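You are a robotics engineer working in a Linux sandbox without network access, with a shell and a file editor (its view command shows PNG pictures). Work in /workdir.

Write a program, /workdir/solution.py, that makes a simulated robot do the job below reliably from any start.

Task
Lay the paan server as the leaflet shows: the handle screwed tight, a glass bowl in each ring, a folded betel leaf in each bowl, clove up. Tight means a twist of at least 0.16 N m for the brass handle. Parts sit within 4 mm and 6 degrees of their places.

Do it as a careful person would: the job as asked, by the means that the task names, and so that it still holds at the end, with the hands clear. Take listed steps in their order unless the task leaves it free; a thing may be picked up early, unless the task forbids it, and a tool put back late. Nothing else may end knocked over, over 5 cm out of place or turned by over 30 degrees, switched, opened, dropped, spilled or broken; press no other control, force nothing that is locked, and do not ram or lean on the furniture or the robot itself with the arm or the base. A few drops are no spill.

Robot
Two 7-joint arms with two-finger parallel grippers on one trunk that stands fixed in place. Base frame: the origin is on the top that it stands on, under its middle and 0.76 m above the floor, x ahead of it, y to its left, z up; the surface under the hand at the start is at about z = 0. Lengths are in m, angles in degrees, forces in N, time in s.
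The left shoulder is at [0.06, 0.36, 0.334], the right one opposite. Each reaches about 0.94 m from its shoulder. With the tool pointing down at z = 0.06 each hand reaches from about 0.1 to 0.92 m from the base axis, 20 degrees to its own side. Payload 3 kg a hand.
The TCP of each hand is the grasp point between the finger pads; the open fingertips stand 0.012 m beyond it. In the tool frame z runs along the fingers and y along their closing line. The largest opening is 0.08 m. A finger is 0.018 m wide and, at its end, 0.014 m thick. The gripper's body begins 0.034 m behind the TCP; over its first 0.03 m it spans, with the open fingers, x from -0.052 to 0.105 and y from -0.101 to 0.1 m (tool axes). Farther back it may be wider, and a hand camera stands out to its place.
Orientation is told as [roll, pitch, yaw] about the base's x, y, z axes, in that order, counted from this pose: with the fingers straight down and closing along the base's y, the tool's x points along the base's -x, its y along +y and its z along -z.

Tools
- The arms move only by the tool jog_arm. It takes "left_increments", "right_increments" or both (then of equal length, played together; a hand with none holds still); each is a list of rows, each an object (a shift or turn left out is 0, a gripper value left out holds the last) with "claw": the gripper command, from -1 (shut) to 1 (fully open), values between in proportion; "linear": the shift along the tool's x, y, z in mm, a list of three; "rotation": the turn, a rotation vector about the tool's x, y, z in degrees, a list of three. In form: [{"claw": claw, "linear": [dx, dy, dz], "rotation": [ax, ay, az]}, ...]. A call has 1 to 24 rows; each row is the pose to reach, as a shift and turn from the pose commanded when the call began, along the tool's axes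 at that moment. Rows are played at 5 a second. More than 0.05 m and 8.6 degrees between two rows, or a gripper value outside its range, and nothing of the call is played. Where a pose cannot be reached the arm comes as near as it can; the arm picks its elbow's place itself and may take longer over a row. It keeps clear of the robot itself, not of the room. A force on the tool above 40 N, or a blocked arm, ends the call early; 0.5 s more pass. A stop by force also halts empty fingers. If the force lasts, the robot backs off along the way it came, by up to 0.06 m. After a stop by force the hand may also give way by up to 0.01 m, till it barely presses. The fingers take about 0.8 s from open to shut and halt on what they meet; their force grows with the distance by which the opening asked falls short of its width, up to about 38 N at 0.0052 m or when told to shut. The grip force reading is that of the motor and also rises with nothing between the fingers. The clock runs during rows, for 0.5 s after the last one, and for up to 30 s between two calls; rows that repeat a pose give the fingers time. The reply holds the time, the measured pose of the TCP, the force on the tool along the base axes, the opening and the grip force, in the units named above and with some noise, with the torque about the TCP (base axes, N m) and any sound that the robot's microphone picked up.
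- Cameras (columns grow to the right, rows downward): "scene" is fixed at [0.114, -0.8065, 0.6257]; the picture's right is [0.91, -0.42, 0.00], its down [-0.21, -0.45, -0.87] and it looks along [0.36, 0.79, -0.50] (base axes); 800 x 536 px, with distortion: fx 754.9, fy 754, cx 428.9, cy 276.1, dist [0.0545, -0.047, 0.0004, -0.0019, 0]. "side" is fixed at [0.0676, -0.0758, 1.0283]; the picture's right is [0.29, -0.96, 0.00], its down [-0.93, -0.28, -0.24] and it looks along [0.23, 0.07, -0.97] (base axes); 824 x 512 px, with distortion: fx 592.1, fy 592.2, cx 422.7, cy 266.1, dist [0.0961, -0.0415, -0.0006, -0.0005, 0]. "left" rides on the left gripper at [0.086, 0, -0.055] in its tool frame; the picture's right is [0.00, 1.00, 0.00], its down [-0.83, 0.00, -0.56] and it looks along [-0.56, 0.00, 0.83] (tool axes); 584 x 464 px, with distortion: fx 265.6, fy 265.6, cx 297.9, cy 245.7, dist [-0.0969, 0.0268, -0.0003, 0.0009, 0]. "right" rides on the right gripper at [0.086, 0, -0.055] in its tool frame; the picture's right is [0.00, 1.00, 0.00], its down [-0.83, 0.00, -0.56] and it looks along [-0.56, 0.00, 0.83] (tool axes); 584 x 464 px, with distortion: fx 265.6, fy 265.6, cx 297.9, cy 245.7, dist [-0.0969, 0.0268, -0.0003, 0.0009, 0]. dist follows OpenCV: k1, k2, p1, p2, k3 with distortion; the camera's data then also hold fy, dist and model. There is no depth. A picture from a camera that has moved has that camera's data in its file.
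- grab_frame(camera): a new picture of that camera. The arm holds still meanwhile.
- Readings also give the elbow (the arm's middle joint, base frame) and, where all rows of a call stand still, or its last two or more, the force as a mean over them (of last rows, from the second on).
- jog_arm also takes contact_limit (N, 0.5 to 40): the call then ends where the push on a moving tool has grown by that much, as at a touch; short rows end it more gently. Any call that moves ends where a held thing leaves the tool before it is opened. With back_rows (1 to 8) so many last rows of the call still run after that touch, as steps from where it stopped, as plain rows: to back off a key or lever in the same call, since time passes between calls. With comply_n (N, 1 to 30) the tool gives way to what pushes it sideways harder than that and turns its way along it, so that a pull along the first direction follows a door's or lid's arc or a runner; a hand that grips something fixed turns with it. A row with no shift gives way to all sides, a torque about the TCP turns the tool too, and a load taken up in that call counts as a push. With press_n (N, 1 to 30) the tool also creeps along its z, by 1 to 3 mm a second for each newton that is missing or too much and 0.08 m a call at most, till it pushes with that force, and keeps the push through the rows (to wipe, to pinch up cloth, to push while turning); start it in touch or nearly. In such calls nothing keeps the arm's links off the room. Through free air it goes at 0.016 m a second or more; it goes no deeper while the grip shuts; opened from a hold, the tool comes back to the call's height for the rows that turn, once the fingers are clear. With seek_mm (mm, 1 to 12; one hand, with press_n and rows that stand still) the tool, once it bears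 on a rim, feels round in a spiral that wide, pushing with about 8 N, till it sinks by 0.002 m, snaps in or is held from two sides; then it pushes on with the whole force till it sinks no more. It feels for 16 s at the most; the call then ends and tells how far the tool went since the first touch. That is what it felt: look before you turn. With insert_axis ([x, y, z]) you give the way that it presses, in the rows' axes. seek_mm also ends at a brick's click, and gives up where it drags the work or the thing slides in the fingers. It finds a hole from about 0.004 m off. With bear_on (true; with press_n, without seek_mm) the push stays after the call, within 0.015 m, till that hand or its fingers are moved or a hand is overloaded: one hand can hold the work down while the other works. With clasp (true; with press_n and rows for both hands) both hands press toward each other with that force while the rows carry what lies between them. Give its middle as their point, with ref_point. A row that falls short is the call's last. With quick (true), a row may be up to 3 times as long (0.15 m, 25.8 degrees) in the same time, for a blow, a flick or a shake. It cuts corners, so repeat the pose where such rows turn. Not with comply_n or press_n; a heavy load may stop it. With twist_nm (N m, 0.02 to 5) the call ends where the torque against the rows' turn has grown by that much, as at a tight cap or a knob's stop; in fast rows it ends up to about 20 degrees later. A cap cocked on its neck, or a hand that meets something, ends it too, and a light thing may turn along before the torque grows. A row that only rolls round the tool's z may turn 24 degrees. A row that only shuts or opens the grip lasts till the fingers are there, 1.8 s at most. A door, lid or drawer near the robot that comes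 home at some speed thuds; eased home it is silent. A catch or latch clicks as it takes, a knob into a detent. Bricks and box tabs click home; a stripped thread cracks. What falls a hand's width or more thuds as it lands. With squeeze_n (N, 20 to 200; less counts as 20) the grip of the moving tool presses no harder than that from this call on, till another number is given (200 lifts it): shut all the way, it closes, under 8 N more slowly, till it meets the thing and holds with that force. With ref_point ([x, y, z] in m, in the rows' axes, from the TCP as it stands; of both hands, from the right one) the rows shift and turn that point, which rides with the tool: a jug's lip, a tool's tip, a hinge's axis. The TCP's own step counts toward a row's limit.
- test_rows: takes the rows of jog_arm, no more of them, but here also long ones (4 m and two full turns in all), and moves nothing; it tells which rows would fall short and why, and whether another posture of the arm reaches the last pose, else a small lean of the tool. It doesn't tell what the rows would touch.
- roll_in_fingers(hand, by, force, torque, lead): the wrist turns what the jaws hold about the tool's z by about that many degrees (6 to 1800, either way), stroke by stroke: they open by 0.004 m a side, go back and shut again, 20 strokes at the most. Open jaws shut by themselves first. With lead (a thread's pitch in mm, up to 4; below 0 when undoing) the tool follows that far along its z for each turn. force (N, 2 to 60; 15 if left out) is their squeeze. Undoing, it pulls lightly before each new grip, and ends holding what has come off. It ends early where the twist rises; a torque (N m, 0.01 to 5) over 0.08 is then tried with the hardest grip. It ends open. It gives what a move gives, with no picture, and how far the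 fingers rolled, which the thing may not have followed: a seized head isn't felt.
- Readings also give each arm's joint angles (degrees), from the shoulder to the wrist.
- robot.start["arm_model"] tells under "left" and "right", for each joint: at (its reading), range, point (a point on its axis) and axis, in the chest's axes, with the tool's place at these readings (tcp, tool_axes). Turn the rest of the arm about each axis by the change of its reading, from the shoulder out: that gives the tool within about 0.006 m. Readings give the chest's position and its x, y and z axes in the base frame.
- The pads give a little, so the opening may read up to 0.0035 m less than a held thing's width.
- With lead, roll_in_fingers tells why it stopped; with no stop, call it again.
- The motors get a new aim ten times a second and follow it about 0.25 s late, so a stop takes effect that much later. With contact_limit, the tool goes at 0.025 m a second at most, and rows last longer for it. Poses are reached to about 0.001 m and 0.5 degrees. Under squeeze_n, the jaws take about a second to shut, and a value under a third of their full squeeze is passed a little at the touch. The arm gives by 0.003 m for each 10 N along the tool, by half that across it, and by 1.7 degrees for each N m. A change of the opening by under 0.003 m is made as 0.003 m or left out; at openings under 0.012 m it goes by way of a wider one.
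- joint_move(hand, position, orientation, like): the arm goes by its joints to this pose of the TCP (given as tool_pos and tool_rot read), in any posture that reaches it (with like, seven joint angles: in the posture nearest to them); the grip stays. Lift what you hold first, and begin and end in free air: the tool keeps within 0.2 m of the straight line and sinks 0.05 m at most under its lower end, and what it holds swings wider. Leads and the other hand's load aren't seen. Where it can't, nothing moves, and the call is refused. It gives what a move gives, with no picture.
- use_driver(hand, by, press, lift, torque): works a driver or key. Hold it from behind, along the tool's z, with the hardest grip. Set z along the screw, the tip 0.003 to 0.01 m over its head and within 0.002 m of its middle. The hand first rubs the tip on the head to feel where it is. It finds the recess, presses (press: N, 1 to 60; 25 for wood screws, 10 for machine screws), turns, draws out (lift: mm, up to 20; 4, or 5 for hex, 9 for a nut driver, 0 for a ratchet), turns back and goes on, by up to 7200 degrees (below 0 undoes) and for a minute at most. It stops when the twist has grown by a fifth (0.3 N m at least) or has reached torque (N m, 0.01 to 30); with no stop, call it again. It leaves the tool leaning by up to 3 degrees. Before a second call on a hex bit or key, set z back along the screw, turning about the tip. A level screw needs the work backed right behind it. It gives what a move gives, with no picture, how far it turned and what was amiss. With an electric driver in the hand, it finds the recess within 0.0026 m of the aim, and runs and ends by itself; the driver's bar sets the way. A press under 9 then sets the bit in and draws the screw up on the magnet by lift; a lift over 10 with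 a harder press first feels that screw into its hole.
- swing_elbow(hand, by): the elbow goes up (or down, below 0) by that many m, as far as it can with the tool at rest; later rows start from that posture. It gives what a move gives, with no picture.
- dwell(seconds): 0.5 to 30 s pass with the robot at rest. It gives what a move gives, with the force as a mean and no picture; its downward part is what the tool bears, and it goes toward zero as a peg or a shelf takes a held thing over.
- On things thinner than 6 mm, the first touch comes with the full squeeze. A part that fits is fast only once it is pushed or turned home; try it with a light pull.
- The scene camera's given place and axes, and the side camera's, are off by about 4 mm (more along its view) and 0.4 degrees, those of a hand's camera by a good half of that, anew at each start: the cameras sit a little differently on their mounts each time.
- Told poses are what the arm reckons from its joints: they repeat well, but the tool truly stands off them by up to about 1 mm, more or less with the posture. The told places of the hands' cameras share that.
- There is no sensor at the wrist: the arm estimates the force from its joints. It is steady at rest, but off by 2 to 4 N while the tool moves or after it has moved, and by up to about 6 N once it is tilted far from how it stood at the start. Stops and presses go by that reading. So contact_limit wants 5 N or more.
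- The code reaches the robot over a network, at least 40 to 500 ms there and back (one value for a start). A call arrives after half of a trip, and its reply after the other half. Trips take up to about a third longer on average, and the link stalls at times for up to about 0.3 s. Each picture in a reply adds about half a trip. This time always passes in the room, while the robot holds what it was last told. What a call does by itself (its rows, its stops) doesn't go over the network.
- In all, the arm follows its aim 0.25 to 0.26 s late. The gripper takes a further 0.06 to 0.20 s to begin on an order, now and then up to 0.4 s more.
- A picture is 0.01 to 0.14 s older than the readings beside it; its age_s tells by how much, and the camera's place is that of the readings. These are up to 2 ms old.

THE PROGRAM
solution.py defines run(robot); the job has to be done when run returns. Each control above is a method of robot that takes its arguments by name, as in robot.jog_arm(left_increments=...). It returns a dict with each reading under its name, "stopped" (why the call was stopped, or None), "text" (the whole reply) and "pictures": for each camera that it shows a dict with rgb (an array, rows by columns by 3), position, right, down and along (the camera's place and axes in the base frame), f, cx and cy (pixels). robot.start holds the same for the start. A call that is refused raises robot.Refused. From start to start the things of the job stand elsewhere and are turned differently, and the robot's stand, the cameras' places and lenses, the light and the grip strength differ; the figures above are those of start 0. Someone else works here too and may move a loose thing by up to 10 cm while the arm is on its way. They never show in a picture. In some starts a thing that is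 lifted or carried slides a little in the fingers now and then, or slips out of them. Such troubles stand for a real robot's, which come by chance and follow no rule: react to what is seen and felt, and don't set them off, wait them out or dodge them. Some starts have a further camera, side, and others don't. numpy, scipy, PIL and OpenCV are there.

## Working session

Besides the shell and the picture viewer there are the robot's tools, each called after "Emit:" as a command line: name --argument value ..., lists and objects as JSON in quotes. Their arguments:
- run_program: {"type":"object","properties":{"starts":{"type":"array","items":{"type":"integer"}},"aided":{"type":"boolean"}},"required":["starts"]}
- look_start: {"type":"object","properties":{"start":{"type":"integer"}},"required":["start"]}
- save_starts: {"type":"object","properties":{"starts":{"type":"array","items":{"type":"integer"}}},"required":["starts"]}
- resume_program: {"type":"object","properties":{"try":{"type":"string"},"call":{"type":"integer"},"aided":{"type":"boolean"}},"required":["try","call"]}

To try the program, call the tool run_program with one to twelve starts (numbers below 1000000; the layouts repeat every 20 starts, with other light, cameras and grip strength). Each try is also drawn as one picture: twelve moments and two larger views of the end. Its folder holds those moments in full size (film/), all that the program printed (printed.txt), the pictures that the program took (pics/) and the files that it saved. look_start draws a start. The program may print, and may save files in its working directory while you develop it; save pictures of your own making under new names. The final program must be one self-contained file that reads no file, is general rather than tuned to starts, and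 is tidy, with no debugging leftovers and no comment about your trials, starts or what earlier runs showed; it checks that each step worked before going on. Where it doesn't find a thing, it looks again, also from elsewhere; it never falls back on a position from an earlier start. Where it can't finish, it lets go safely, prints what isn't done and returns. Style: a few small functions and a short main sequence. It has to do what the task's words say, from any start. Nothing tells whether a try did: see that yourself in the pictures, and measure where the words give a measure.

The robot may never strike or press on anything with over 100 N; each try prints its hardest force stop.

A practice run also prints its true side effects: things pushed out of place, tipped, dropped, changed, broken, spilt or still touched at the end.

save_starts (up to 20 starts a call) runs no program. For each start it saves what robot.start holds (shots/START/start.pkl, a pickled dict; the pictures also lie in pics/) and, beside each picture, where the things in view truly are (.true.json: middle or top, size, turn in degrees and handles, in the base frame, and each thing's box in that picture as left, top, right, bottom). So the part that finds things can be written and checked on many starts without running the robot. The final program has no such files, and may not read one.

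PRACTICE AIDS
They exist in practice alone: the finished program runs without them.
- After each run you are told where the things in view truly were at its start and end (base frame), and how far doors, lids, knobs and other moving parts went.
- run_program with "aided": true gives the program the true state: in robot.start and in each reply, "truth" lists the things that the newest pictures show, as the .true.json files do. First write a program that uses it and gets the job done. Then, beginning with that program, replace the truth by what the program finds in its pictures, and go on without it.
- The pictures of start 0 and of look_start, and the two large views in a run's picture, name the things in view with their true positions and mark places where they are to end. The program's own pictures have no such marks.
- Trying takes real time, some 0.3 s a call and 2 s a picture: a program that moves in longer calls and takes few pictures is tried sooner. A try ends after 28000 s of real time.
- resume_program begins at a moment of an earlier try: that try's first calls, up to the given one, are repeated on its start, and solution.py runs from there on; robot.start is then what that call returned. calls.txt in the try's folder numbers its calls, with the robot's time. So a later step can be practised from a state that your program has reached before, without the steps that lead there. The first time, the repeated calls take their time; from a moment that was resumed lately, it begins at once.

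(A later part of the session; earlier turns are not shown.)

```bash
cd /workdir && cat src/a_geo.py src/a_shape.py; cat src/throw.py src/d_leaf.py; cat src/dev.py; cat lg.sh; ls runs | tail -30
```

```text
"""Lay the paan server: screw on the handle, seat three bowls, put a leaf in each.

Lengths are in m and angles in degrees. A pose is a 4 x 4 matrix in the base frame;
a part's own frame has its origin under its middle and z along its upright axis.
"""
import contextlib
import copy
import heapq
import itertools
from collections import namedtuple

import cv2
import numpy as np
from scipy import ndimage
from scipy.optimize import least_squares
from scipy.spatial.transform import Rotation

# Sizes of the things.
BOARD_TOP = 0.008
PLATE_RADIUS, PLATE_TOP = 0.112, 0.016
RING_SPREAD, RING_RADIUS, RING_FOOT, RING_TOP = 0.063, 0.0426, 0.018, 0.0323
THREAD_TOP, HANDLE_SEAT, THREAD_PITCH_MM = 0.024, 0.019, 1.25
HANDLE_LENGTH, KNOB_MIDDLE = 0.125, 0.112
RIM_RADIUS, RIM_HEIGHT, BOWL_SLANT, BOWL_FLOOR = 0.0462, 0.053, 12.5, 0.006
CUP_RADIUS, CUP_HEIGHT = 0.035, 0.04
LEAF_WAIST, LEAF_TOP, CLOVE_HEAD = 0.0115, 0.019, 0.0225

# The hand: its axes when it points down, and its camera in the tool frame.
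DOWN = np.diag([-1.0, 1.0, -1.0])
HAND_LENGTH, WRIST_OFFSET = 0.207, 0.088
SHUT = 0.0015  # no part is thinner
CAMERA_AT = np.array([0.086, 0.0, -0.055])
CAMERA_ALONG = np.array([-0.563, 0.0, 0.826])


class Setback(Exception):
    """A step did not work; the scene has to be looked at again."""


class NoGrip(Setback):
    """A part can't be taken as it lies."""


def succeeds(action, *arguments):
    try:
        action(*arguments)
    except Setback as setback:
        print("Setback:", setback)
        return False
    return True


# ---------------------------------------------------------------- geometry

def turn(yaw=0.0, pitch=0.0, roll=0.0):
    return Rotation.from_euler("xyz", [roll, pitch, yaw], degrees=True).as_matrix()


def frame(place=(0, 0, 0), axes=np.eye(3)):
    pose = np.eye(4)
    pose[:3, :3], pose[:3, 3] = axes, place
    return pose


def tool(place, yaw=0.0, pitch=0.0, roll=0.0):
    return frame(place, turn(yaw, pitch, roll) @ DOWN)


def nudge(values):
    """The small motion given by a shift in mm and a rotation vector."""
    values = np.asarray(values, float)
    return frame(values[:3] / 1000, cv2.Rodrigues(np.radians(values[3:]))[0])


def inverse(pose):
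    return np.linalg.inv(pose)


def carried(pose, points):
    return np.asarray(points) @ pose[:3, :3].T + pose[:3, 3]


def raised(pose, by):
    return frame(pose[:3, 3] + [0, 0, by], pose[:3, :3])


def at_least(pose, height):
    return raised(pose, max(0.0, height - pose[2, 3]))


def backed(pose, height):
    """A tool pose drawn back along its fingers, but not too flatly, till it is that high."""
    slant = -pose[:2, 2] / max(-pose[2, 2], 2 * np.linalg.norm(pose[:2, 2]))
    return frame(np.r_[slant, 1] * max(0.0, height - pose[2, 3])) @ pose


def wrap(angle, period=360):
    return (angle + period / 2) % period - period / 2


def bearing(vector):
    return np.degrees(np.arctan2(vector[1], vector[0]))


def tilt(pose):
    return np.degrees(np.arccos(np.clip(pose[2, 2], -1, 1)))


def apart(a, b):
    """The level distance between two poses."""
    return np.linalg.norm(a[:2, 3] - b[:2, 3])


def gap(a, b):
    """The distance and the angle between two poses."""
    cosine = (np.trace(a[:3, :3].T @ b[:3, :3]) - 1) / 2
    return np.linalg.norm(a[:3, 3] - b[:3, 3]), np.degrees(np.arccos(np.clip(cosine, -1, 1)))


def close(a, b, distance, angle):
    return bool(np.all(np.array(gap(a, b)) <= [distance, angle]))


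def circle(radius, height=0.0, count=24):
    angles = np.arange(count) * 2 * np.pi / count
    return np.c_[radius * np.cos(angles), radius * np.sin(angles), np.full(count, height)]


def block(xs, ys, zs, step=0.012):
    """Points over the faces of a box."""
    sides = [np.linspace(a, b, int(abs(b - a) / step) + 2) for a, b in (xs, ys, zs)]
    points = np.array(list(itertools.product(*sides)))
    ends = np.array([xs, ys, zs]).T
    return points[(np.isclose(points, ends[0]) | np.isclose(points, ends[1])).any(1)]


def ring_seats(server):
    """The three places of the bowls, with x pointing away from the handle."""
    seat = frame([RING_SPREAD, 0, PLATE_TOP])
    return [server @ frame(axes=turn(yaw)) @ seat for yaw in (0, 120, 240)]


def aimed(point, distance, yaw, pitch):
    """The tool pose whose camera looks at a point from that far away."""
    axes = turn(yaw, pitch) @ DOWN
    return frame(point - axes @ (CAMERA_AT + distance * CAMERA_ALONG), axes)


# ---------------------------------------------------------------- shapes

Shape = namedtuple("Shape", "colour pieces")  # convex pieces, each given by points on it


def lathe(*profile, count=32):
    return np.vstack([circle(radius, height, count) for radius, height in profile])


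def pillow(*levels):
    """A stack of rounded triangles, each by its height, its corners' reach and their rounding."""
    ways = circle(1, 0, 36) @ turn(5)
    corners = circle(1, 0, 3)[np.argmax(ways @ circle(1, 0, 3).T, 1)]
    return np.vstack([corners * (reach - rounding) + ways * rounding + [0, 0, height]
                      for height, reach, rounding in levels])


def finger(opening):
    """The corners of a finger's convex pieces, in the tool frame."""
    sections = [(0.012, 0.009, 0, 0.014), (-0.009, 0.010, 0, 0.017), (-0.034, 0.012, 0.002, 0.031)]
    corners = [[(x, opening / 2 + y, z) for x in (-half, half) for y in (inner, outer)]
               for z, half, inner, outer in sections]
    return [np.array(a + b) for a, b in zip(corners, corners[1:])]


RING = lathe((RING_RADIUS, RING_FOOT - PLATE_TOP), (RING_RADIUS, RING_TOP - PLATE_TOP), count=48)
SERVER = Shape("brass", [carried(seat, RING) for seat in ring_seats(np.eye(4))])
HANDLE = Shape("brass", [
    lathe((0.0116, 0), (0.0117, 0.0165), (0.005, 0.022)),
    lathe((0.005, 0.022), (0.0036, 0.097)),
    lathe((0.0036, 0.097), (0.0135, 0.1022), (0.0136, 0.1215), (0.006, HANDLE_LENGTH))])
BOWL = Shape("shade", [circle(RIM_RADIUS, RIM_HEIGHT, 120)])
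LEAF = Shape("green", [pillow(
    (0.0037, 0.0172, 0.0049), (0.0052, 0.0219, 0.0067), (0.0087, 0.025, 0.0074),
    (0.0121, 0.0253, 0.0083), (0.0153, 0.0246, 0.0075), (0.0183, 0.02, 0.0046)) @ turn(1.6)])
HAND = np.vstack([block((-0.02, 0.02), (-0.101, 0.101), (-0.11, -0.034)),
                  block((-0.052, 0.106), (-0.016, 0.016), (-0.09, -0.046)),
                  lathe(*[(0.05, -back) for back in np.arange(0.11, 0.28, 0.04)], count=12)])
WRIST = lathe((0.03, -0.055), (0.055, -0.03), (0.062, 0), (0.045, 0.045), count=12)


def finger_points(opening):
    """Points along the edges of both fingers, in the tool frame."""
    one = np.vstack([np.linspace(piece[:4], piece[4:], 4).reshape(-1, 3) for piece in finger(opening)])
    return np.r_[one, one * [1, -1, 1]]


def knob_grip(lean):
    """A hold on the handle's knob."""
    return Grip(tool([0, 0, KNOB_MIDDLE], 0, lean) @ frame([0, 0, -abs(lean) / 15000]), abs(lean) / 10)


def wall_grip(side, lean):
    """A hold on a bowl's wall, with the one or the other finger inside."""
    upright = tool([0, -0.0435 * side, 0.043], 0, 0, BOWL_SLANT * side)
    return Grip(upright @ frame(axes=turn(0, lean)), abs(lean) / 5)


def clove_grip(yaw, lean):
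    """A pinch on the clove's head. Fingers that lean take it near their corner, which keeps them off the leaf."""
    sine, cosine = np.sin(np.radians(lean)), np.cos(np.radians(lean))
    aside = np.sign(lean) * 0.009 - (0.0044 - 0.0033 * cosine) / sine if lean else 0.0
    grip = tool([0, 0, CLOVE_HEAD], yaw, lean) @ frame([aside, 0, -0.0087])
    back = 0.47 * lean * (abs(lean) > 30)  # a bowl has no room for all of a steep lean; the leaf settles by itself
    settle = frame([0, 0, 0.0003 * abs(back)], turn(yaw, -back) @ turn(-yaw))
    return Grip(grip, abs(lean) / 10, settle)


def side_grip(yaw, lean, roll, back):
    """A light hold on a leaf's corner and the side across from it. The leaf is let go tilted back by so much."""
    settle = frame([0, 0, LEAF_WAIST + 0.0003 * back], turn(yaw, -back * np.sign(lean)) @ turn(-yaw))
    return Grip(tool([0.004, 0, LEAF_WAIST], yaw, lean, roll) @ frame([0, 0, -0.008]),
                abs(lean) / 30 + abs(roll) / 10 + back / 15, settle @ frame([0, 0, -LEAF_WAIST]))


# How each kind of part is handled.
#   grips: tool poses in the part's frame, each with a cost and with the part's pose, from its place, when let go
#   turns: yaws that leave it looking the same; openings: to go round it, to hold it and to let it go
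#   lift: its height over its place for a last look
#   play: how far it may move in the fingers, in mm along and degrees about the tool's axes, if at all
#   posts: upright cylinders about points of its axis that enclose it (height, radius, half length)
Grip = namedtuple("Grip", "pose cost settle", defaults=(0.0, np.eye(4)))
Kind = namedtuple("Kind", "name shape grips turns openings lift play posts")
HANDLES = Kind("handle", HANDLE, [knob_grip(lean) for lean in range(-99, 100, 11)],
               range(0, 360, 10), (0.04, 0.0, 0.045), 0.04, (2, 0.7, 6, 1, 4, 1),
               [(0.008, 0.012, 0.008), (0.112, 0.014, 0.013)] + [(h / 100, 0.006, 0.006) for h in range(2, 10)])
BOWLS = Kind("bowl", BOWL, [wall_grip(side, lean) for side in (1, -1) for lean in range(-30, 31, 15)],
             range(0, 360, 15), (0.03, 0.0, 0.024), 0.035, (0.7, 0.4, 6, 1, 1.3, 0.7),
             [(0.008, 0.037, 0.008), (0.026, 0.044, 0.01), (0.045, 0.048, 0.009)])
LEAVES = Kind("leaf", LEAF,
              [clove_grip(yaw, lean) for yaw in range(0, 120, 10) for lean in range(-66, 67, 11)],
              (0, 120, 240), (0.013, 0.00485, 0.013), 0.058, None, [(0.012, 0.025, 0.012)])
AWKWARD_LEAVES = LEAVES._replace(
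    grips=[side_grip(yaw, lean, roll, back) for yaw in (90, -90) for lean in range(-150, 151, 10)
           for roll in range(-18, 19, 6) for back in (0, 30, 55, 72) if back <= abs(lean) <= back + 70],
    openings=(0.049, 0.0375, 0.049), lift=0.03)
LEAF_PLACE = frame([0, 0, BOWL_FLOOR], turn(30))  # from a ring's seat, turned as in the leaflet
OVERTURNED = frame([0, 0, 2 * LEAF_WAIST], turn(roll=180))
OVER_ALL = 0.18  # a height at which the empty hand clears the handle
SURVEY_HEIGHT = 0.33  # one at which it clears the leaflet too
LIFT = 0.03  # how far a part is raised before it is carried
SAG = 0.012  # how far it may slide down in the fingers on its way
HOVER = 0.047  # the hand's height over a grip for a last look

# ---- dev only: let things fall to test the recovery
_bring=Worker.bring;_N={}
def _br(s,place):
    p=s.load;k=p.kind.name;a=s.arm
    if p.lift>0.01 and p.kind is not AWKWARD_LEAVES and _N.get(k,0)<len(_DROP.get(k,())):
        _N[k]=_N.get(k,0)+1
        if _DROP[k][_N[k]-1]:
            rg=np.random.default_rng(int(abs(a.pose[:3].sum())*1e7)+_SPY.n)
            way=s.way_to(raised(place,p.lift)@p.grip,tries=10);st=a.path([a.pose,*way],0.01)
            i=int(rg.uniform(0.15,0.8)*len(st));a.jog(st[:i+1])
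            if k=='leaf':
                d=turn(rg.uniform(0,360))@[0.03,0,0];P=a.pose.copy()
                Q=[raised(P,0.02),frame(P[:3,3]+[0,0,0.05]+d*.5,turn(0,*rg.uniform(-17,17,2))@P[:3,:3])]
                if rg.random()<0.4 and s.table.room(a.hull(Q[1]),s.table.posts(p))>0.01:
                    r=a.rows([Q[0],Q[1],Q[1]],0.02);a.call('jog_arm',quick=True,**r)
                else: a.grip(0.02)
                a.grip(0.0045)
            else: a.jog(st[i+1:i+8] or [a.pose],a.opening+0.008);a.jog([raised(a.pose,0.02),raised(a.pose,0.04)]);a.grip(0)
            print('  dropped',k,_SPY.n,a.pose[:3,3].round(3))
    return _bring(s,place)
Worker.bring=_br
_DROP={'leaf':[1,0,1,0,1]}


# ---- dev only
import pickle as _pk, time as _time
_LOG=[]
import builtins as _b
def print(*a):
    with open('log.txt','a') as f: _b.print(*a,file=f)
    if not str(a[0]).startswith(' '): _b.print(*a)
    if a[0]=='Setback:':
        _SB.append(str(a[1]))
        if _SB.count(str(a[1]))>3: raise SystemExit('dev: same setback again')
_SB=[]
class _Spy:
    def __init__(s,r): s.r=r; s.start=r.start; s.Refused=r.Refused; s.n=0; s.last=dict(r.start); s.truth=r.start.get('truth'); s.t0=_time.time()
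    def __getattr__(s,name):
        f=getattr(s.r,name)
        def g(**kw):
            s.n+=1
            if s.n>1400: raise SystemExit('dev call budget')
            r=f(**kw)
            if name=='grab_frame':
                import traceback
                h=kw['camera']; s.truth=r.get('truth')
                _LOG.append(dict(hand=h,call=s.n,clock=s.last['clock'],truth=r.get('truth'),pos=s.last.get(h+'_tool_pos'),rot=s.last.get(h+'_tool_rot'),opening=s.last.get(h+'_grip_width'),
                    tag=getattr(_Spy,'tag',None),stack=[x.name for x in traceback.extract_stack()[-7:-1]],cam={k:v for k,v in r['pictures'][h].items() if k!='rgb'}))
                _pk.dump(_LOG,open('views.pkl','wb'))
            elif name=='test_rows':
                if 'short' in r['text']: print('   test:',r['text'][:230])
            else:
                prev=s.last; s.last=r
                extra=[l for l in r['text'].split('\n') if not l.startswith(('left_','right_','chest','clock','strokes','left joints','right joints')) and 'changed by as much' not in l]
                if r.get('stopped') and name=='jog_arm':
                    extra=[]
                    h='left' if 'left_increments' in kw else 'right'; print('   stop',s.n,str(r['stopped'])[:50],'rows',len(kw[h+'_increments']),'from',prev[h+'_tool_pos'],prev[h+'_force'],'to',r[h+'_tool_pos'],r[h+'_force'],r[h+'_grip_width'],r[h+'_grasp_force'])
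                if extra: print('   call',s.n,'t',r['clock'],str(extra)[:230])
            return r
        return g
_fit=fit
_FITS=[]
def _err(shape,P,truth):
    nm={id(LEAF):'folded betel leaf',id(BOWL):'glass serving bowl',id(HANDLE):'brass handle',id(SERVER):'paan server'}[id(shape)]
    off={id(LEAF):[0.004,0,0.0125],id(BOWL):[0,0,0.027],id(HANDLE):[0,0,0.0625],id(SERVER):[0,0,0.016]}[id(shape)]
    c=[(np.linalg.norm(d:=carried(Q:=P@frame(axes=turn(k)),off)-t['centre']),d,Q,t) for t in truth or [] if t['name']==nm for k in(0,120,240)]
    o='%s %s t%.1f'%(nm.split()[-1],np.round(P[:3,3]*1000).astype(int),tilt(P))
    if c:
        _,d,Q,t=min(c,key=lambda x:x[0]+(abs(wrap(bearing(x[2][:,0])-x[3]['yaw']))/3000 if shape is LEAF else 0))
        o+=' err %s T%s'%(np.round(d*1000,1),t['tilt'])+(' y%.1f'%wrap(bearing(Q[:,0])-t['yaw']) if shape is LEAF else '')
    return o
def fit(views,shape,guess,slack,*a,**k):
    import sys
    f=_fit(views,shape,guess,slack,*a,**k)
    fr=sys._getframe(1);n=fr.f_code.co_name
    if n=='locate': n=fr.f_back.f_code.co_name
    if n not in('find_held','fit_leaf','near'): _note(n,views,shape,guess,slack,f)
    return f
_held=find_held
def find_held(view,shape,grip,slack):
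    f=_held(view,shape,grip,slack); _note('held',[view],shape,view.tool@inverse(grip),slack,f); return f
def _note(n,views,shape,guess,slack,f):
    if not n.startswith('<'):
        print(' fit',_SPY.n,n,views[-1].arm.hand[0],len(views),'m%.2f'%f.match,_err(shape,f.pose,_SPY.truth))
        _FITS.append(dict(n=_SPY.n,who=n,shape=[id(x) for x in(SERVER,HANDLE,BOWL,LEAF)].index(id(shape)),guess=guess,slack=slack,pose=f.pose,match=f.match,mount=views[-1].arm.mount,hand=views[-1].arm.hand,nv=len(views)))
        _pk.dump(_FITS,open('fits.pkl','wb'))
_sc=with_clove
def with_clove(views,leaf):
    r=_sc(views,leaf); print(' clove',_SPY.n,tilt(r)<90,'yaw %.1f'%(bearing(r[:,0])%120),_err(LEAF,r,_SPY.truth),'f%.2f'%max(abs(facing(v,leaf)) for v in views)); return r
_sl=shows_leaf
def shows_leaf(view,leaf,before):
    m=np.zeros_like(view.free);view.paint(m,carried(leaf,LEAF.pieces[0]),1);view.paint(m,carried(before,LEAF.pieces[0]),0);m*=view.free
    print(' green',_SPY.n,m.sum(),'%.2f'%((m*(view.green>0.3)).sum()/max(m.sum(),1)),_err(LEAF,leaf,_SPY.truth)); return _sl(view,leaf,before)
_read=Table.read
def _r(s,views):
    t=_time.process_time();_read(s,views);print(' survey',_SPY.n,'%.1fs'%(_time.process_time()-t),'stand %.3f'%s.stand,'cups',len(s.cups),[(p.kind.name[0],*np.round(p.pose[:3,3]*1000).astype(int).tolist(),round(tilt(p.pose))) for p in s.parts])
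Table.read=_r
_grip=Arm.grip
def _g(s,o,*a,**k):
    r=_grip(s,o,*a,**k);print(' grip',_SPY.n,s.hand[0],o,'->',s.opening,s.squeeze,np.round(s.pose[:3,3],4),_SPY.last[s.hand+'_tool_rot'],_SPY.last[s.hand+'_force']);return r
Arm.grip=_g
_take=Arm.call
def _t(s,name,**k):
    r=_take(s,name,**k)
    if name=='dwell' and s.squeeze<15: print(' dwelt',_SPY.n,s.opening,s.squeeze)
    return r
Arm.call=_t
_run=run
def run(robot):
    global _SPY
    _SPY=_Spy(robot); np.set_printoptions(suppress=True); _run(_SPY); print('END calls',_SPY.n,'pics',len(_LOG),'clock',_SPY.last['clock'],'real',round(_time.time()-_SPY.t0))
# compact log: lg.sh run [maxlines]
grep -v "seat_bowls\|check_server\|pick_up\|grasp . 1\|fingers rolled\|stops so far" runs/$1/log.txt | sed 's/stopped in row/row/; s/ hand would fall short//; s/; \(another\|no clear\) posture.*//' | cut -c1-${3:-170} | head -${2:-70}
035_start120
035_start121
035_start122
035_start123
036_start10
036_start16
036_start2
037_start110
038_start124
038_start125
038_start126
038_start127
038_start128
038_start129
038_start130
038_start131
038_start132
038_start133
038_start134
038_start135
039_start0
039_start1
039_start11
039_start13
039_start15
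039_start17
039_start3
039_start5
039_start7
039_start9
```

```bash
cd /workdir && ls runs/039_start7; grep -v "test:" runs/039_start7/log.txt | grep -n "dropped" ; grep -v "seat_bowls\|check_server\|pick_up\|fingers rolled\|stops so far" runs/039_start7/log.txt | awk '/dropped/{f=1} f' | cut -c1-210 | head -90
```

```text
calls.txt
film
film.png
fits.pkl
log.txt
pics
printed.txt
solution.py
views.pkl
72:  dropped leaf 170 [ 0.23  -0.118  0.111]
  dropped leaf 170 [ 0.23  -0.118  0.111]
 green 174 2456.0 0.00 leaf [274 110  81] t0.1 err [ 40.9 227.   73.1] T0 y-45.2
Setback: the leaf is not in the fingers
 fit 192 find_bowls r 4 m0.87 bowl [368  53  16] t0.4 err [ 0.1 -0.3 -0.3] T0
 fit 192 find_bowls r 4 m0.86 bowl [368  53  16] t0.0 err [ 0.1 -0.1 -0.3] T0
 fit 192 find_bowls r 4 m0.92 bowl [274  -1  16] t0.3 err [ 0.7 -0.3  0.3] T0
 fit 192 find_bowls r 4 m0.91 bowl [274  -1  16] t0.0 err [ 0.6 -0.3  0.3] T0
 fit 192 find_bowls r 4 m0.88 bowl [274 112  18] t2.2 err [0.5 0.7 2.4] T0
 fit 192 find_bowls r 4 m0.80 bowl [273 110  17] t0.0 err [ 0.  -0.4  1.3] T0
 survey 192 7.4s stand 0.543 cups 3 [('h', 305, 55, 19, 0), ('l', 315, -132, 8, 0), ('l', 230, -118, 8, 0), ('l', 457, -79, 4, 21), ('b', 368, 53, 16, 0), ('b', 274, -1, 16, 0), ('b', 273, 110, 17, 0)]
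 clove 210 True yaw 75.9 leaf [ 230 -118    8] t0.0 err [-0.6  0.5  0.5] T0 y0.9 f0.98
 fit 215 grasp l 1 m0.98 leaf [ 234 -120    8] t0.0 err [-6.8  3.9  0.5] T0 y-0.7
 fit 215 grasp l 3 m0.74 leaf [ 230 -118    8] t0.0 err [-11.6   6.3   0.5] T0 y-0.4
 fit 215 grasp l 1 m0.23 leaf [ 230 -118    8] t0.0 err [-11.5   6.2   0.5] T0 y-0.4
Setback: the leaf is not where it was expected
 fit 232 find_bowls r 4 m0.95 bowl [274  -1  17] t0.7 err [ 0.9 -0.5  1.1] T0
 fit 232 find_bowls r 4 m0.95 bowl [274  -2  17] t0.0 err [ 0.8 -0.7  0.9] T0
 fit 232 find_bowls r 4 m0.85 bowl [273 112  19] t2.7 err [0.4 0.6 2.9] T0
 fit 232 find_bowls r 4 m0.75 bowl [273 109  17] t0.0 err [ 0.1 -0.8  0.7] T0
 fit 232 find_bowls r 4 m0.85 bowl [367  53  16] t1.1 err [-0.5 -0.3  0.3] T0
 fit 232 find_bowls r 4 m0.84 bowl [368  53  16] t0.0 err [-0.  -0.3  0.4] T0
 survey 232 8.1s stand 0.543 cups 3 [('h', 305, 54, 19, 0), ('l', 458, -78, 5, 18), ('l', 270, -140, 8, 0), ('l', 315, -132, 8, 0), ('b', 274, -2, 17, 0), ('b', 273, 109, 17, 0), ('b', 368, 53, 16, 0)]
 clove 251 True yaw 79.2 leaf [ 269 -140    8] t0.0 err [0.2 0.3 0.5] T0 y0.2 f0.98
 fit 256 grasp l 1 m0.97 leaf [ 270 -140    8] t0.0 err [0.8 0.5 0.5] T0 y-0.3
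 fit 256 grasp l 3 m0.99 leaf [ 269 -140    8] t0.0 err [0.3 0.4 0.5] T0 y0.5
 fit 256 grasp l 1 m1.00 leaf [ 269 -140    8] t0.0 err [0.5 0.4 0.5] T0 y0.5
 grip 259 l 0.00485 -> 0.005 1.5 [ 0.2687 -0.1403  0.0393] [0.2, -0.2, -150.2] [1.1, -0.6, 0.2]
 dwelt 260 0.0047 1.9
 green 262 1879.0 0.91 leaf [ 269 -140   38] t0.3 err [-0.1 -0.1 -0.3] T0 y0.8
 green 266 3160.0 0.96 leaf [273 109  81] t0.4 err [-0.   0.5  0.1] T0 y0.8
 grip 270 l 0.013 -> 0.0127 0.0 [0.2733 0.1094 0.053 ] [0.0, 0.1, 160.1] [2.5, 0.1, 0.6]
   test: left hand would fall short: row 1, 2 (row 1: the arm would meet the robot's body; short by 0.077 m and 0.0 degrees; another posture of the arm reaches the last pose)
   test: left hand would fall short: row 1, 2 (row 1: the arm would meet the robot's body; short by 0.077 m and 0.0 degrees; another posture of the arm reaches the last pose)
   test: left hand would fall short: row 1, 2 (row 1: the arm would meet the robot's body; short by 0.096 m and 0.0 degrees; another posture of the arm reaches the last pose)
   test: left hand would fall short: row 1, 2 (row 1: the arm would meet the robot's body; short by 0.077 m and 0.0 degrees; another posture of the arm reaches the last pose)
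   test: left hand would fall short: row 1, 2 (row 1: the arm would meet the robot's body; short by 0.077 m and 0.0 degrees; another posture of the arm reaches the last pose)
   test: left hand would fall short: row 1, 2 (row 1: the arm would meet the robot's body; short by 0.096 m and 0.0 degrees; another posture of the arm reaches the last pose)
   test: left hand would fall short: row 1, 2 (row 1: the arm would meet the robot's body; short by 0.077 m and 0.0 degrees; another posture of the arm reaches the last pose)
   test: left hand would fall short: row 1, 2 (row 1: the arm would meet the robot's body; short by 0.077 m and 0.0 degrees; another posture of the arm reaches the last pose)
   test: left hand would fall short: row 1, 2 (row 1: the arm would meet the robot's body; short by 0.096 m and 0.0 degrees; another posture of the arm reaches the last pose)
   test: left hand would fall short: row 1, 2 (row 1: the arm would meet the robot's body; short by 0.077 m and 0.0 degrees; another posture of the arm reaches the last pose)
   test: left hand would fall short: row 1, 2 (row 1: the arm would meet the robot's body; short by 0.077 m and 0.0 degrees; another posture of the arm reaches the last pose)
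   test: left hand would fall short: row 1, 2 (row 1: the arm would meet the robot's body; short by 0.096 m and 0.0 degrees; another posture of the arm reaches the last pose)
   test: left hand would fall short: row 1, 2 (row 1: the arm would meet the robot's body; short by 0.077 m and 0.0 degrees; another posture of the arm reaches the last pose)
   test: left hand would fall short: row 1, 2 (row 1: the arm would meet the robot's body; short by 0.077 m and 0.0 degrees; another posture of the arm reaches the last pose)
   test: left hand would fall short: row 1, 2 (row 1: the arm would meet the robot's body; short by 0.096 m and 0.0 degrees; another posture of the arm reaches the last pose)
   test: left hand would fall short: row 1, 2 (row 1: the arm would meet the robot's body; short by 0.077 m and 0.0 degrees; another posture of the arm reaches the last pose)
   test: left hand would fall short: row 1, 2 (row 1: the arm would meet the robot's body; short by 0.077 m and 0.0 degrees; another posture of the arm reaches the last pose)
   test: left hand would fall short: row 1, 2 (row 1: the arm would meet the robot's body; short by 0.096 m and 0.0 degrees; another posture of the arm reaches the last pose)
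   test: left hand would fall short: row 1 (row 1: the arm would meet the robot's body; short by 0.077 m and 0.0 degrees; another posture of the arm reaches the last pose)
   test: left hand would fall short: row 1 (row 1: the arm would meet the robot's body; short by 0.077 m and 0.0 degrees; another posture of the arm reaches the last pose)
   test: left hand would fall short: row 1 (row 1: the arm would meet the robot's body; short by 0.096 m and 0.0 degrees; another posture of the arm reaches the last pose)
   test: left hand would fall short: row 1 (row 1: the arm would meet the robot's body; short by 0.077 m and 0.0 degrees; another posture of the arm reaches the last pose)
   test: left hand would fall short: row 1 (row 1: the arm would meet the robot's body; short by 0.077 m and 0.0 degrees; another posture of the arm reaches the last pose)
   test: left hand would fall short: row 1 (row 1: the arm would meet the robot's body; short by 0.096 m and 0.0 degrees; another posture of the arm reaches the last pose)
   test: left hand would fall short: row 1 (row 1: the arm would meet the robot's body; short by 0.077 m and 0.0 degrees; another posture of the arm reaches the last pose)
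   test: left hand would fall short: row 1 (row 1: the arm would meet the robot's body; short by 0.077 m and 0.0 degrees; another posture of the arm reaches the last pose)
   test: left hand would fall short: row 1 (row 1: the arm would meet the robot's body; short by 0.096 m and 0.0 degrees; another posture of the arm reaches the last pose)
   test: left hand would fall short: row 1 (row 1: the arm would meet the robot's body; short by 0.077 m and 0.0 degrees; another posture of the arm reaches the last pose)
   test: left hand would fall short: row 1 (row 1: the arm would meet the robot's body; short by 0.077 m and 0.0 degrees; another posture of the arm reaches the last pose)
   test: left hand would fall short: row 1 (row 1: the arm would meet the robot's body; short by 0.096 m and 0.0 degrees; another posture of the arm reaches the last pose)
   test: left hand would fall short: row 1 (row 1: the arm would meet the robot's body; short by 0.077 m and 0.0 degrees; another posture of the arm reaches the last pose)
   test: left hand would fall short: row 1 (row 1: the arm would meet the robot's body; short by 0.077 m and 0.0 degrees; another posture of the arm reaches the last pose)
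   test: left hand would fall short: row 1 (row 1: the arm would meet the robot's body; short by 0.096 m and 0.0 degrees; another posture of the arm reaches the last pose)
   test: left hand would fall short: row 1 (row 1: the arm would meet the robot's body; short by 0.077 m and 0.0 degrees; another posture of the arm reaches the last pose)
   test: left hand would fall short: row 1 (row 1: the arm would meet the robot's body; short by 0.077 m and 0.0 degrees; another posture of the arm reaches the last pose)
   test: left hand would fall short: row 1 (row 1: the arm would meet the robot's body; short by 0.096 m and 0.0 degrees; another posture of the arm reaches the last pose)
   test: left hand would fall short: row 1 (row 1: the arm would meet the robot's body; short by 0.077 m and 0.0 degrees; another posture of the arm reaches the last pose)
   test: left hand would fall short: row 1 (row 1: the arm would meet the robot's body; short by 0.077 m and 0.0 degrees; another posture of the arm reaches the last pose)
   test: left hand would fall short: row 1 (row 1: the arm would meet the robot's body; short by 0.096 m and 0.0 degrees; another posture of the arm reaches the last pose)
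   test: left hand would fall short: row 1 (row 1: the arm would meet the robot's body; short by 0.077 m and 0.0 degrees; another posture of the arm reaches the last pose)
   test: left hand would fall short: row 1 (row 1: the arm would meet the robot's body; short by 0.077 m and 0.0 degrees; another posture of the arm reaches the last pose)
   test: left hand would fall short: row 1 (row 1: the arm would meet the robot's body; short by 0.096 m and 0.0 degrees; another posture of the arm reaches the last pose)
   test: left hand would fall short: row 1 (row 1: the arm would meet the robot's body; short by 0.077 m and 0.0 degrees; another posture of the arm reaches the last pose)
   test: left hand would fall short: row 1 (row 1: the arm would meet the robot's body; short by 0.077 m and 0.0 degrees; another posture of the arm reaches the last pose)
   test: left hand would fall short: row 1 (row 1: the arm would meet the robot's body; short by 0.096 m and 0.0 degrees; another posture of the arm reaches the last pose)
   test: left hand would fall short: row 1 (row 1: the arm would meet the robot's body; short by 0.077 m and 0.0 degrees; another posture of the arm reaches the last pose)
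   test: left hand would fall short: row 1 (row 1: the arm would meet the robot's body; short by 0.077 m and 0.0 degrees; another posture of the arm reaches the last pose)
   test: left hand would fall short: row 1 (row 1: the arm would meet the robot's body; short by 0.096 m and 0.0 degrees; another posture of the arm reaches the last pose)
   test: left hand would fall short: row 1 (row 1: the arm would meet the robot's body; short by 0.077 m and 0.0 degrees; another posture of the arm reaches the last pose)
   test: left hand would fall short: row 1 (row 1: the arm would meet the robot's body; short by 0.077 m and 0.0 degrees; another posture of the arm reaches the last pose)
   test: left hand would fall short: row 1 (row 1: the arm would meet the robot's body; short by 0.096 m and 0.0 degrees; another posture of the arm reaches the last pose)
   test: left hand would fall short: row 1 (row 1: the arm would meet the robot's body; short by 0.077 m and 0.0 degrees; another posture of the arm reaches the last pose)
   test: left hand would fall short: row 1 (row 1: the arm would meet the robot's body; short by 0.077 m and 0.0 degrees; another posture of the arm reaches the last pose)
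   test: left hand would fall short: row 1 (row 1: the arm would meet the robot's body; short by 0.096 m and 0.0 degrees; another posture of the arm reaches the last pose)
   test: left hand would fall short: row 1, 2 (row 1: the arm would meet the robot's body; short by 0.077 m and 0.0 degrees; another posture of the arm reaches the last pose)
   test: left hand would fall short: row 1, 2 (row 1: the arm would meet the robot's body; short by 0.077 m and 0.0 degrees; another posture of the arm reaches the last pose)
   test: left hand would fall short: row 1, 2 (row 1: the arm would meet the robot's body; short by 0.096 m and 0.0 degrees; another posture of the arm reaches the last pose)
   test: left hand would fall short: row 1, 2 (row 1: the arm would meet the robot's body; short by 0.077 m and 0.0 degrees; another posture of the arm reaches the last pose)
   test: left hand would fall short: row 1, 2 (row 1: the arm would meet the robot's body; short by 0.077 m and 0.0 degrees; another posture of the arm reaches the last pose)
```

```bash
cd /workdir && grep -v "test:" runs/039_start7/log.txt | tail -12 | cut -c1-220; sed -n 266,300p runs/039_start7/calls.txt | cut -c1-120 | head -20; tail -5 runs/039_start7/calls.txt
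```

```text
   call 347 t 508.2 ["left hand out of reach, approached as far as the arm can: row 1 (row 1: the arm would meet the robot's body; short by 0.006 m and 0.0 degrees)"]
   call 351 t 509.2 ["left hand out of reach, approached as far as the arm can: row 1 (row 1: the arm would meet the robot's body; short by 0.005 m and 0.0 degrees)"]
Setback: there is no clear way for the left hand
   call 365 t 511.2 ["left hand out of reach, approached as far as the arm can: row 1 (row 1: the arm would meet the robot's body; short by 0.005 m and 0.0 degrees)"]
   call 369 t 512.1 ["left hand out of reach, approached as far as the arm can: row 1 (row 1: the arm would meet the robot's body; short by 0.005 m and 0.0 degrees)"]
Setback: there is no clear way for the left hand
   call 383 t 514.1 ["left hand out of reach, approached as far as the arm can: row 1 (row 1: the arm would meet the robot's body; short by 0.005 m and 0.0 degrees)"]
   call 387 t 515.0 ["left hand out of reach, approached as far as the arm can: row 1 (row 1: the arm would meet the robot's body; short by 0.005 m and 0.0 degrees)"]
Setback: there is no clear way for the left hand
   call 401 t 516.9 ["left hand out of reach, approached as far as the arm can: row 1 (row 1: the arm would meet the robot's body; short by 0.005 m and 0.0 degrees)"]
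   call 405 t 517.9 ["left hand out of reach, approached as far as the arm can: row 1 (row 1: the arm would meet the robot's body; short by 0.005 m and 0.0 degrees)"]
Setback: there is no clear way for the left hand
266 492.7 s grab_frame
267 492.8 s test_rows
268 494.5 s jog_arm
269 498.1 s jog_arm
270 499.1 s jog_arm
271 500.6 s jog_arm
272 500.8 s test_rows
273 500.9 s test_rows
274 500.9 s test_rows
275 501.1 s test_rows
276 501.2 s test_rows
277 501.3 s test_rows
278 501.4 s test_rows
279 501.5 s test_rows
280 501.6 s test_rows
281 501.7 s test_rows
282 501.8 s test_rows
283 501.9 s test_rows
284 502.0 s test_rows
285 502.1 s test_rows
411 518.5 s test_rows
412 518.6 s test_rows
413 518.7 s test_rows
414 518.8 s test_rows
415 518.9 s test_rows
```

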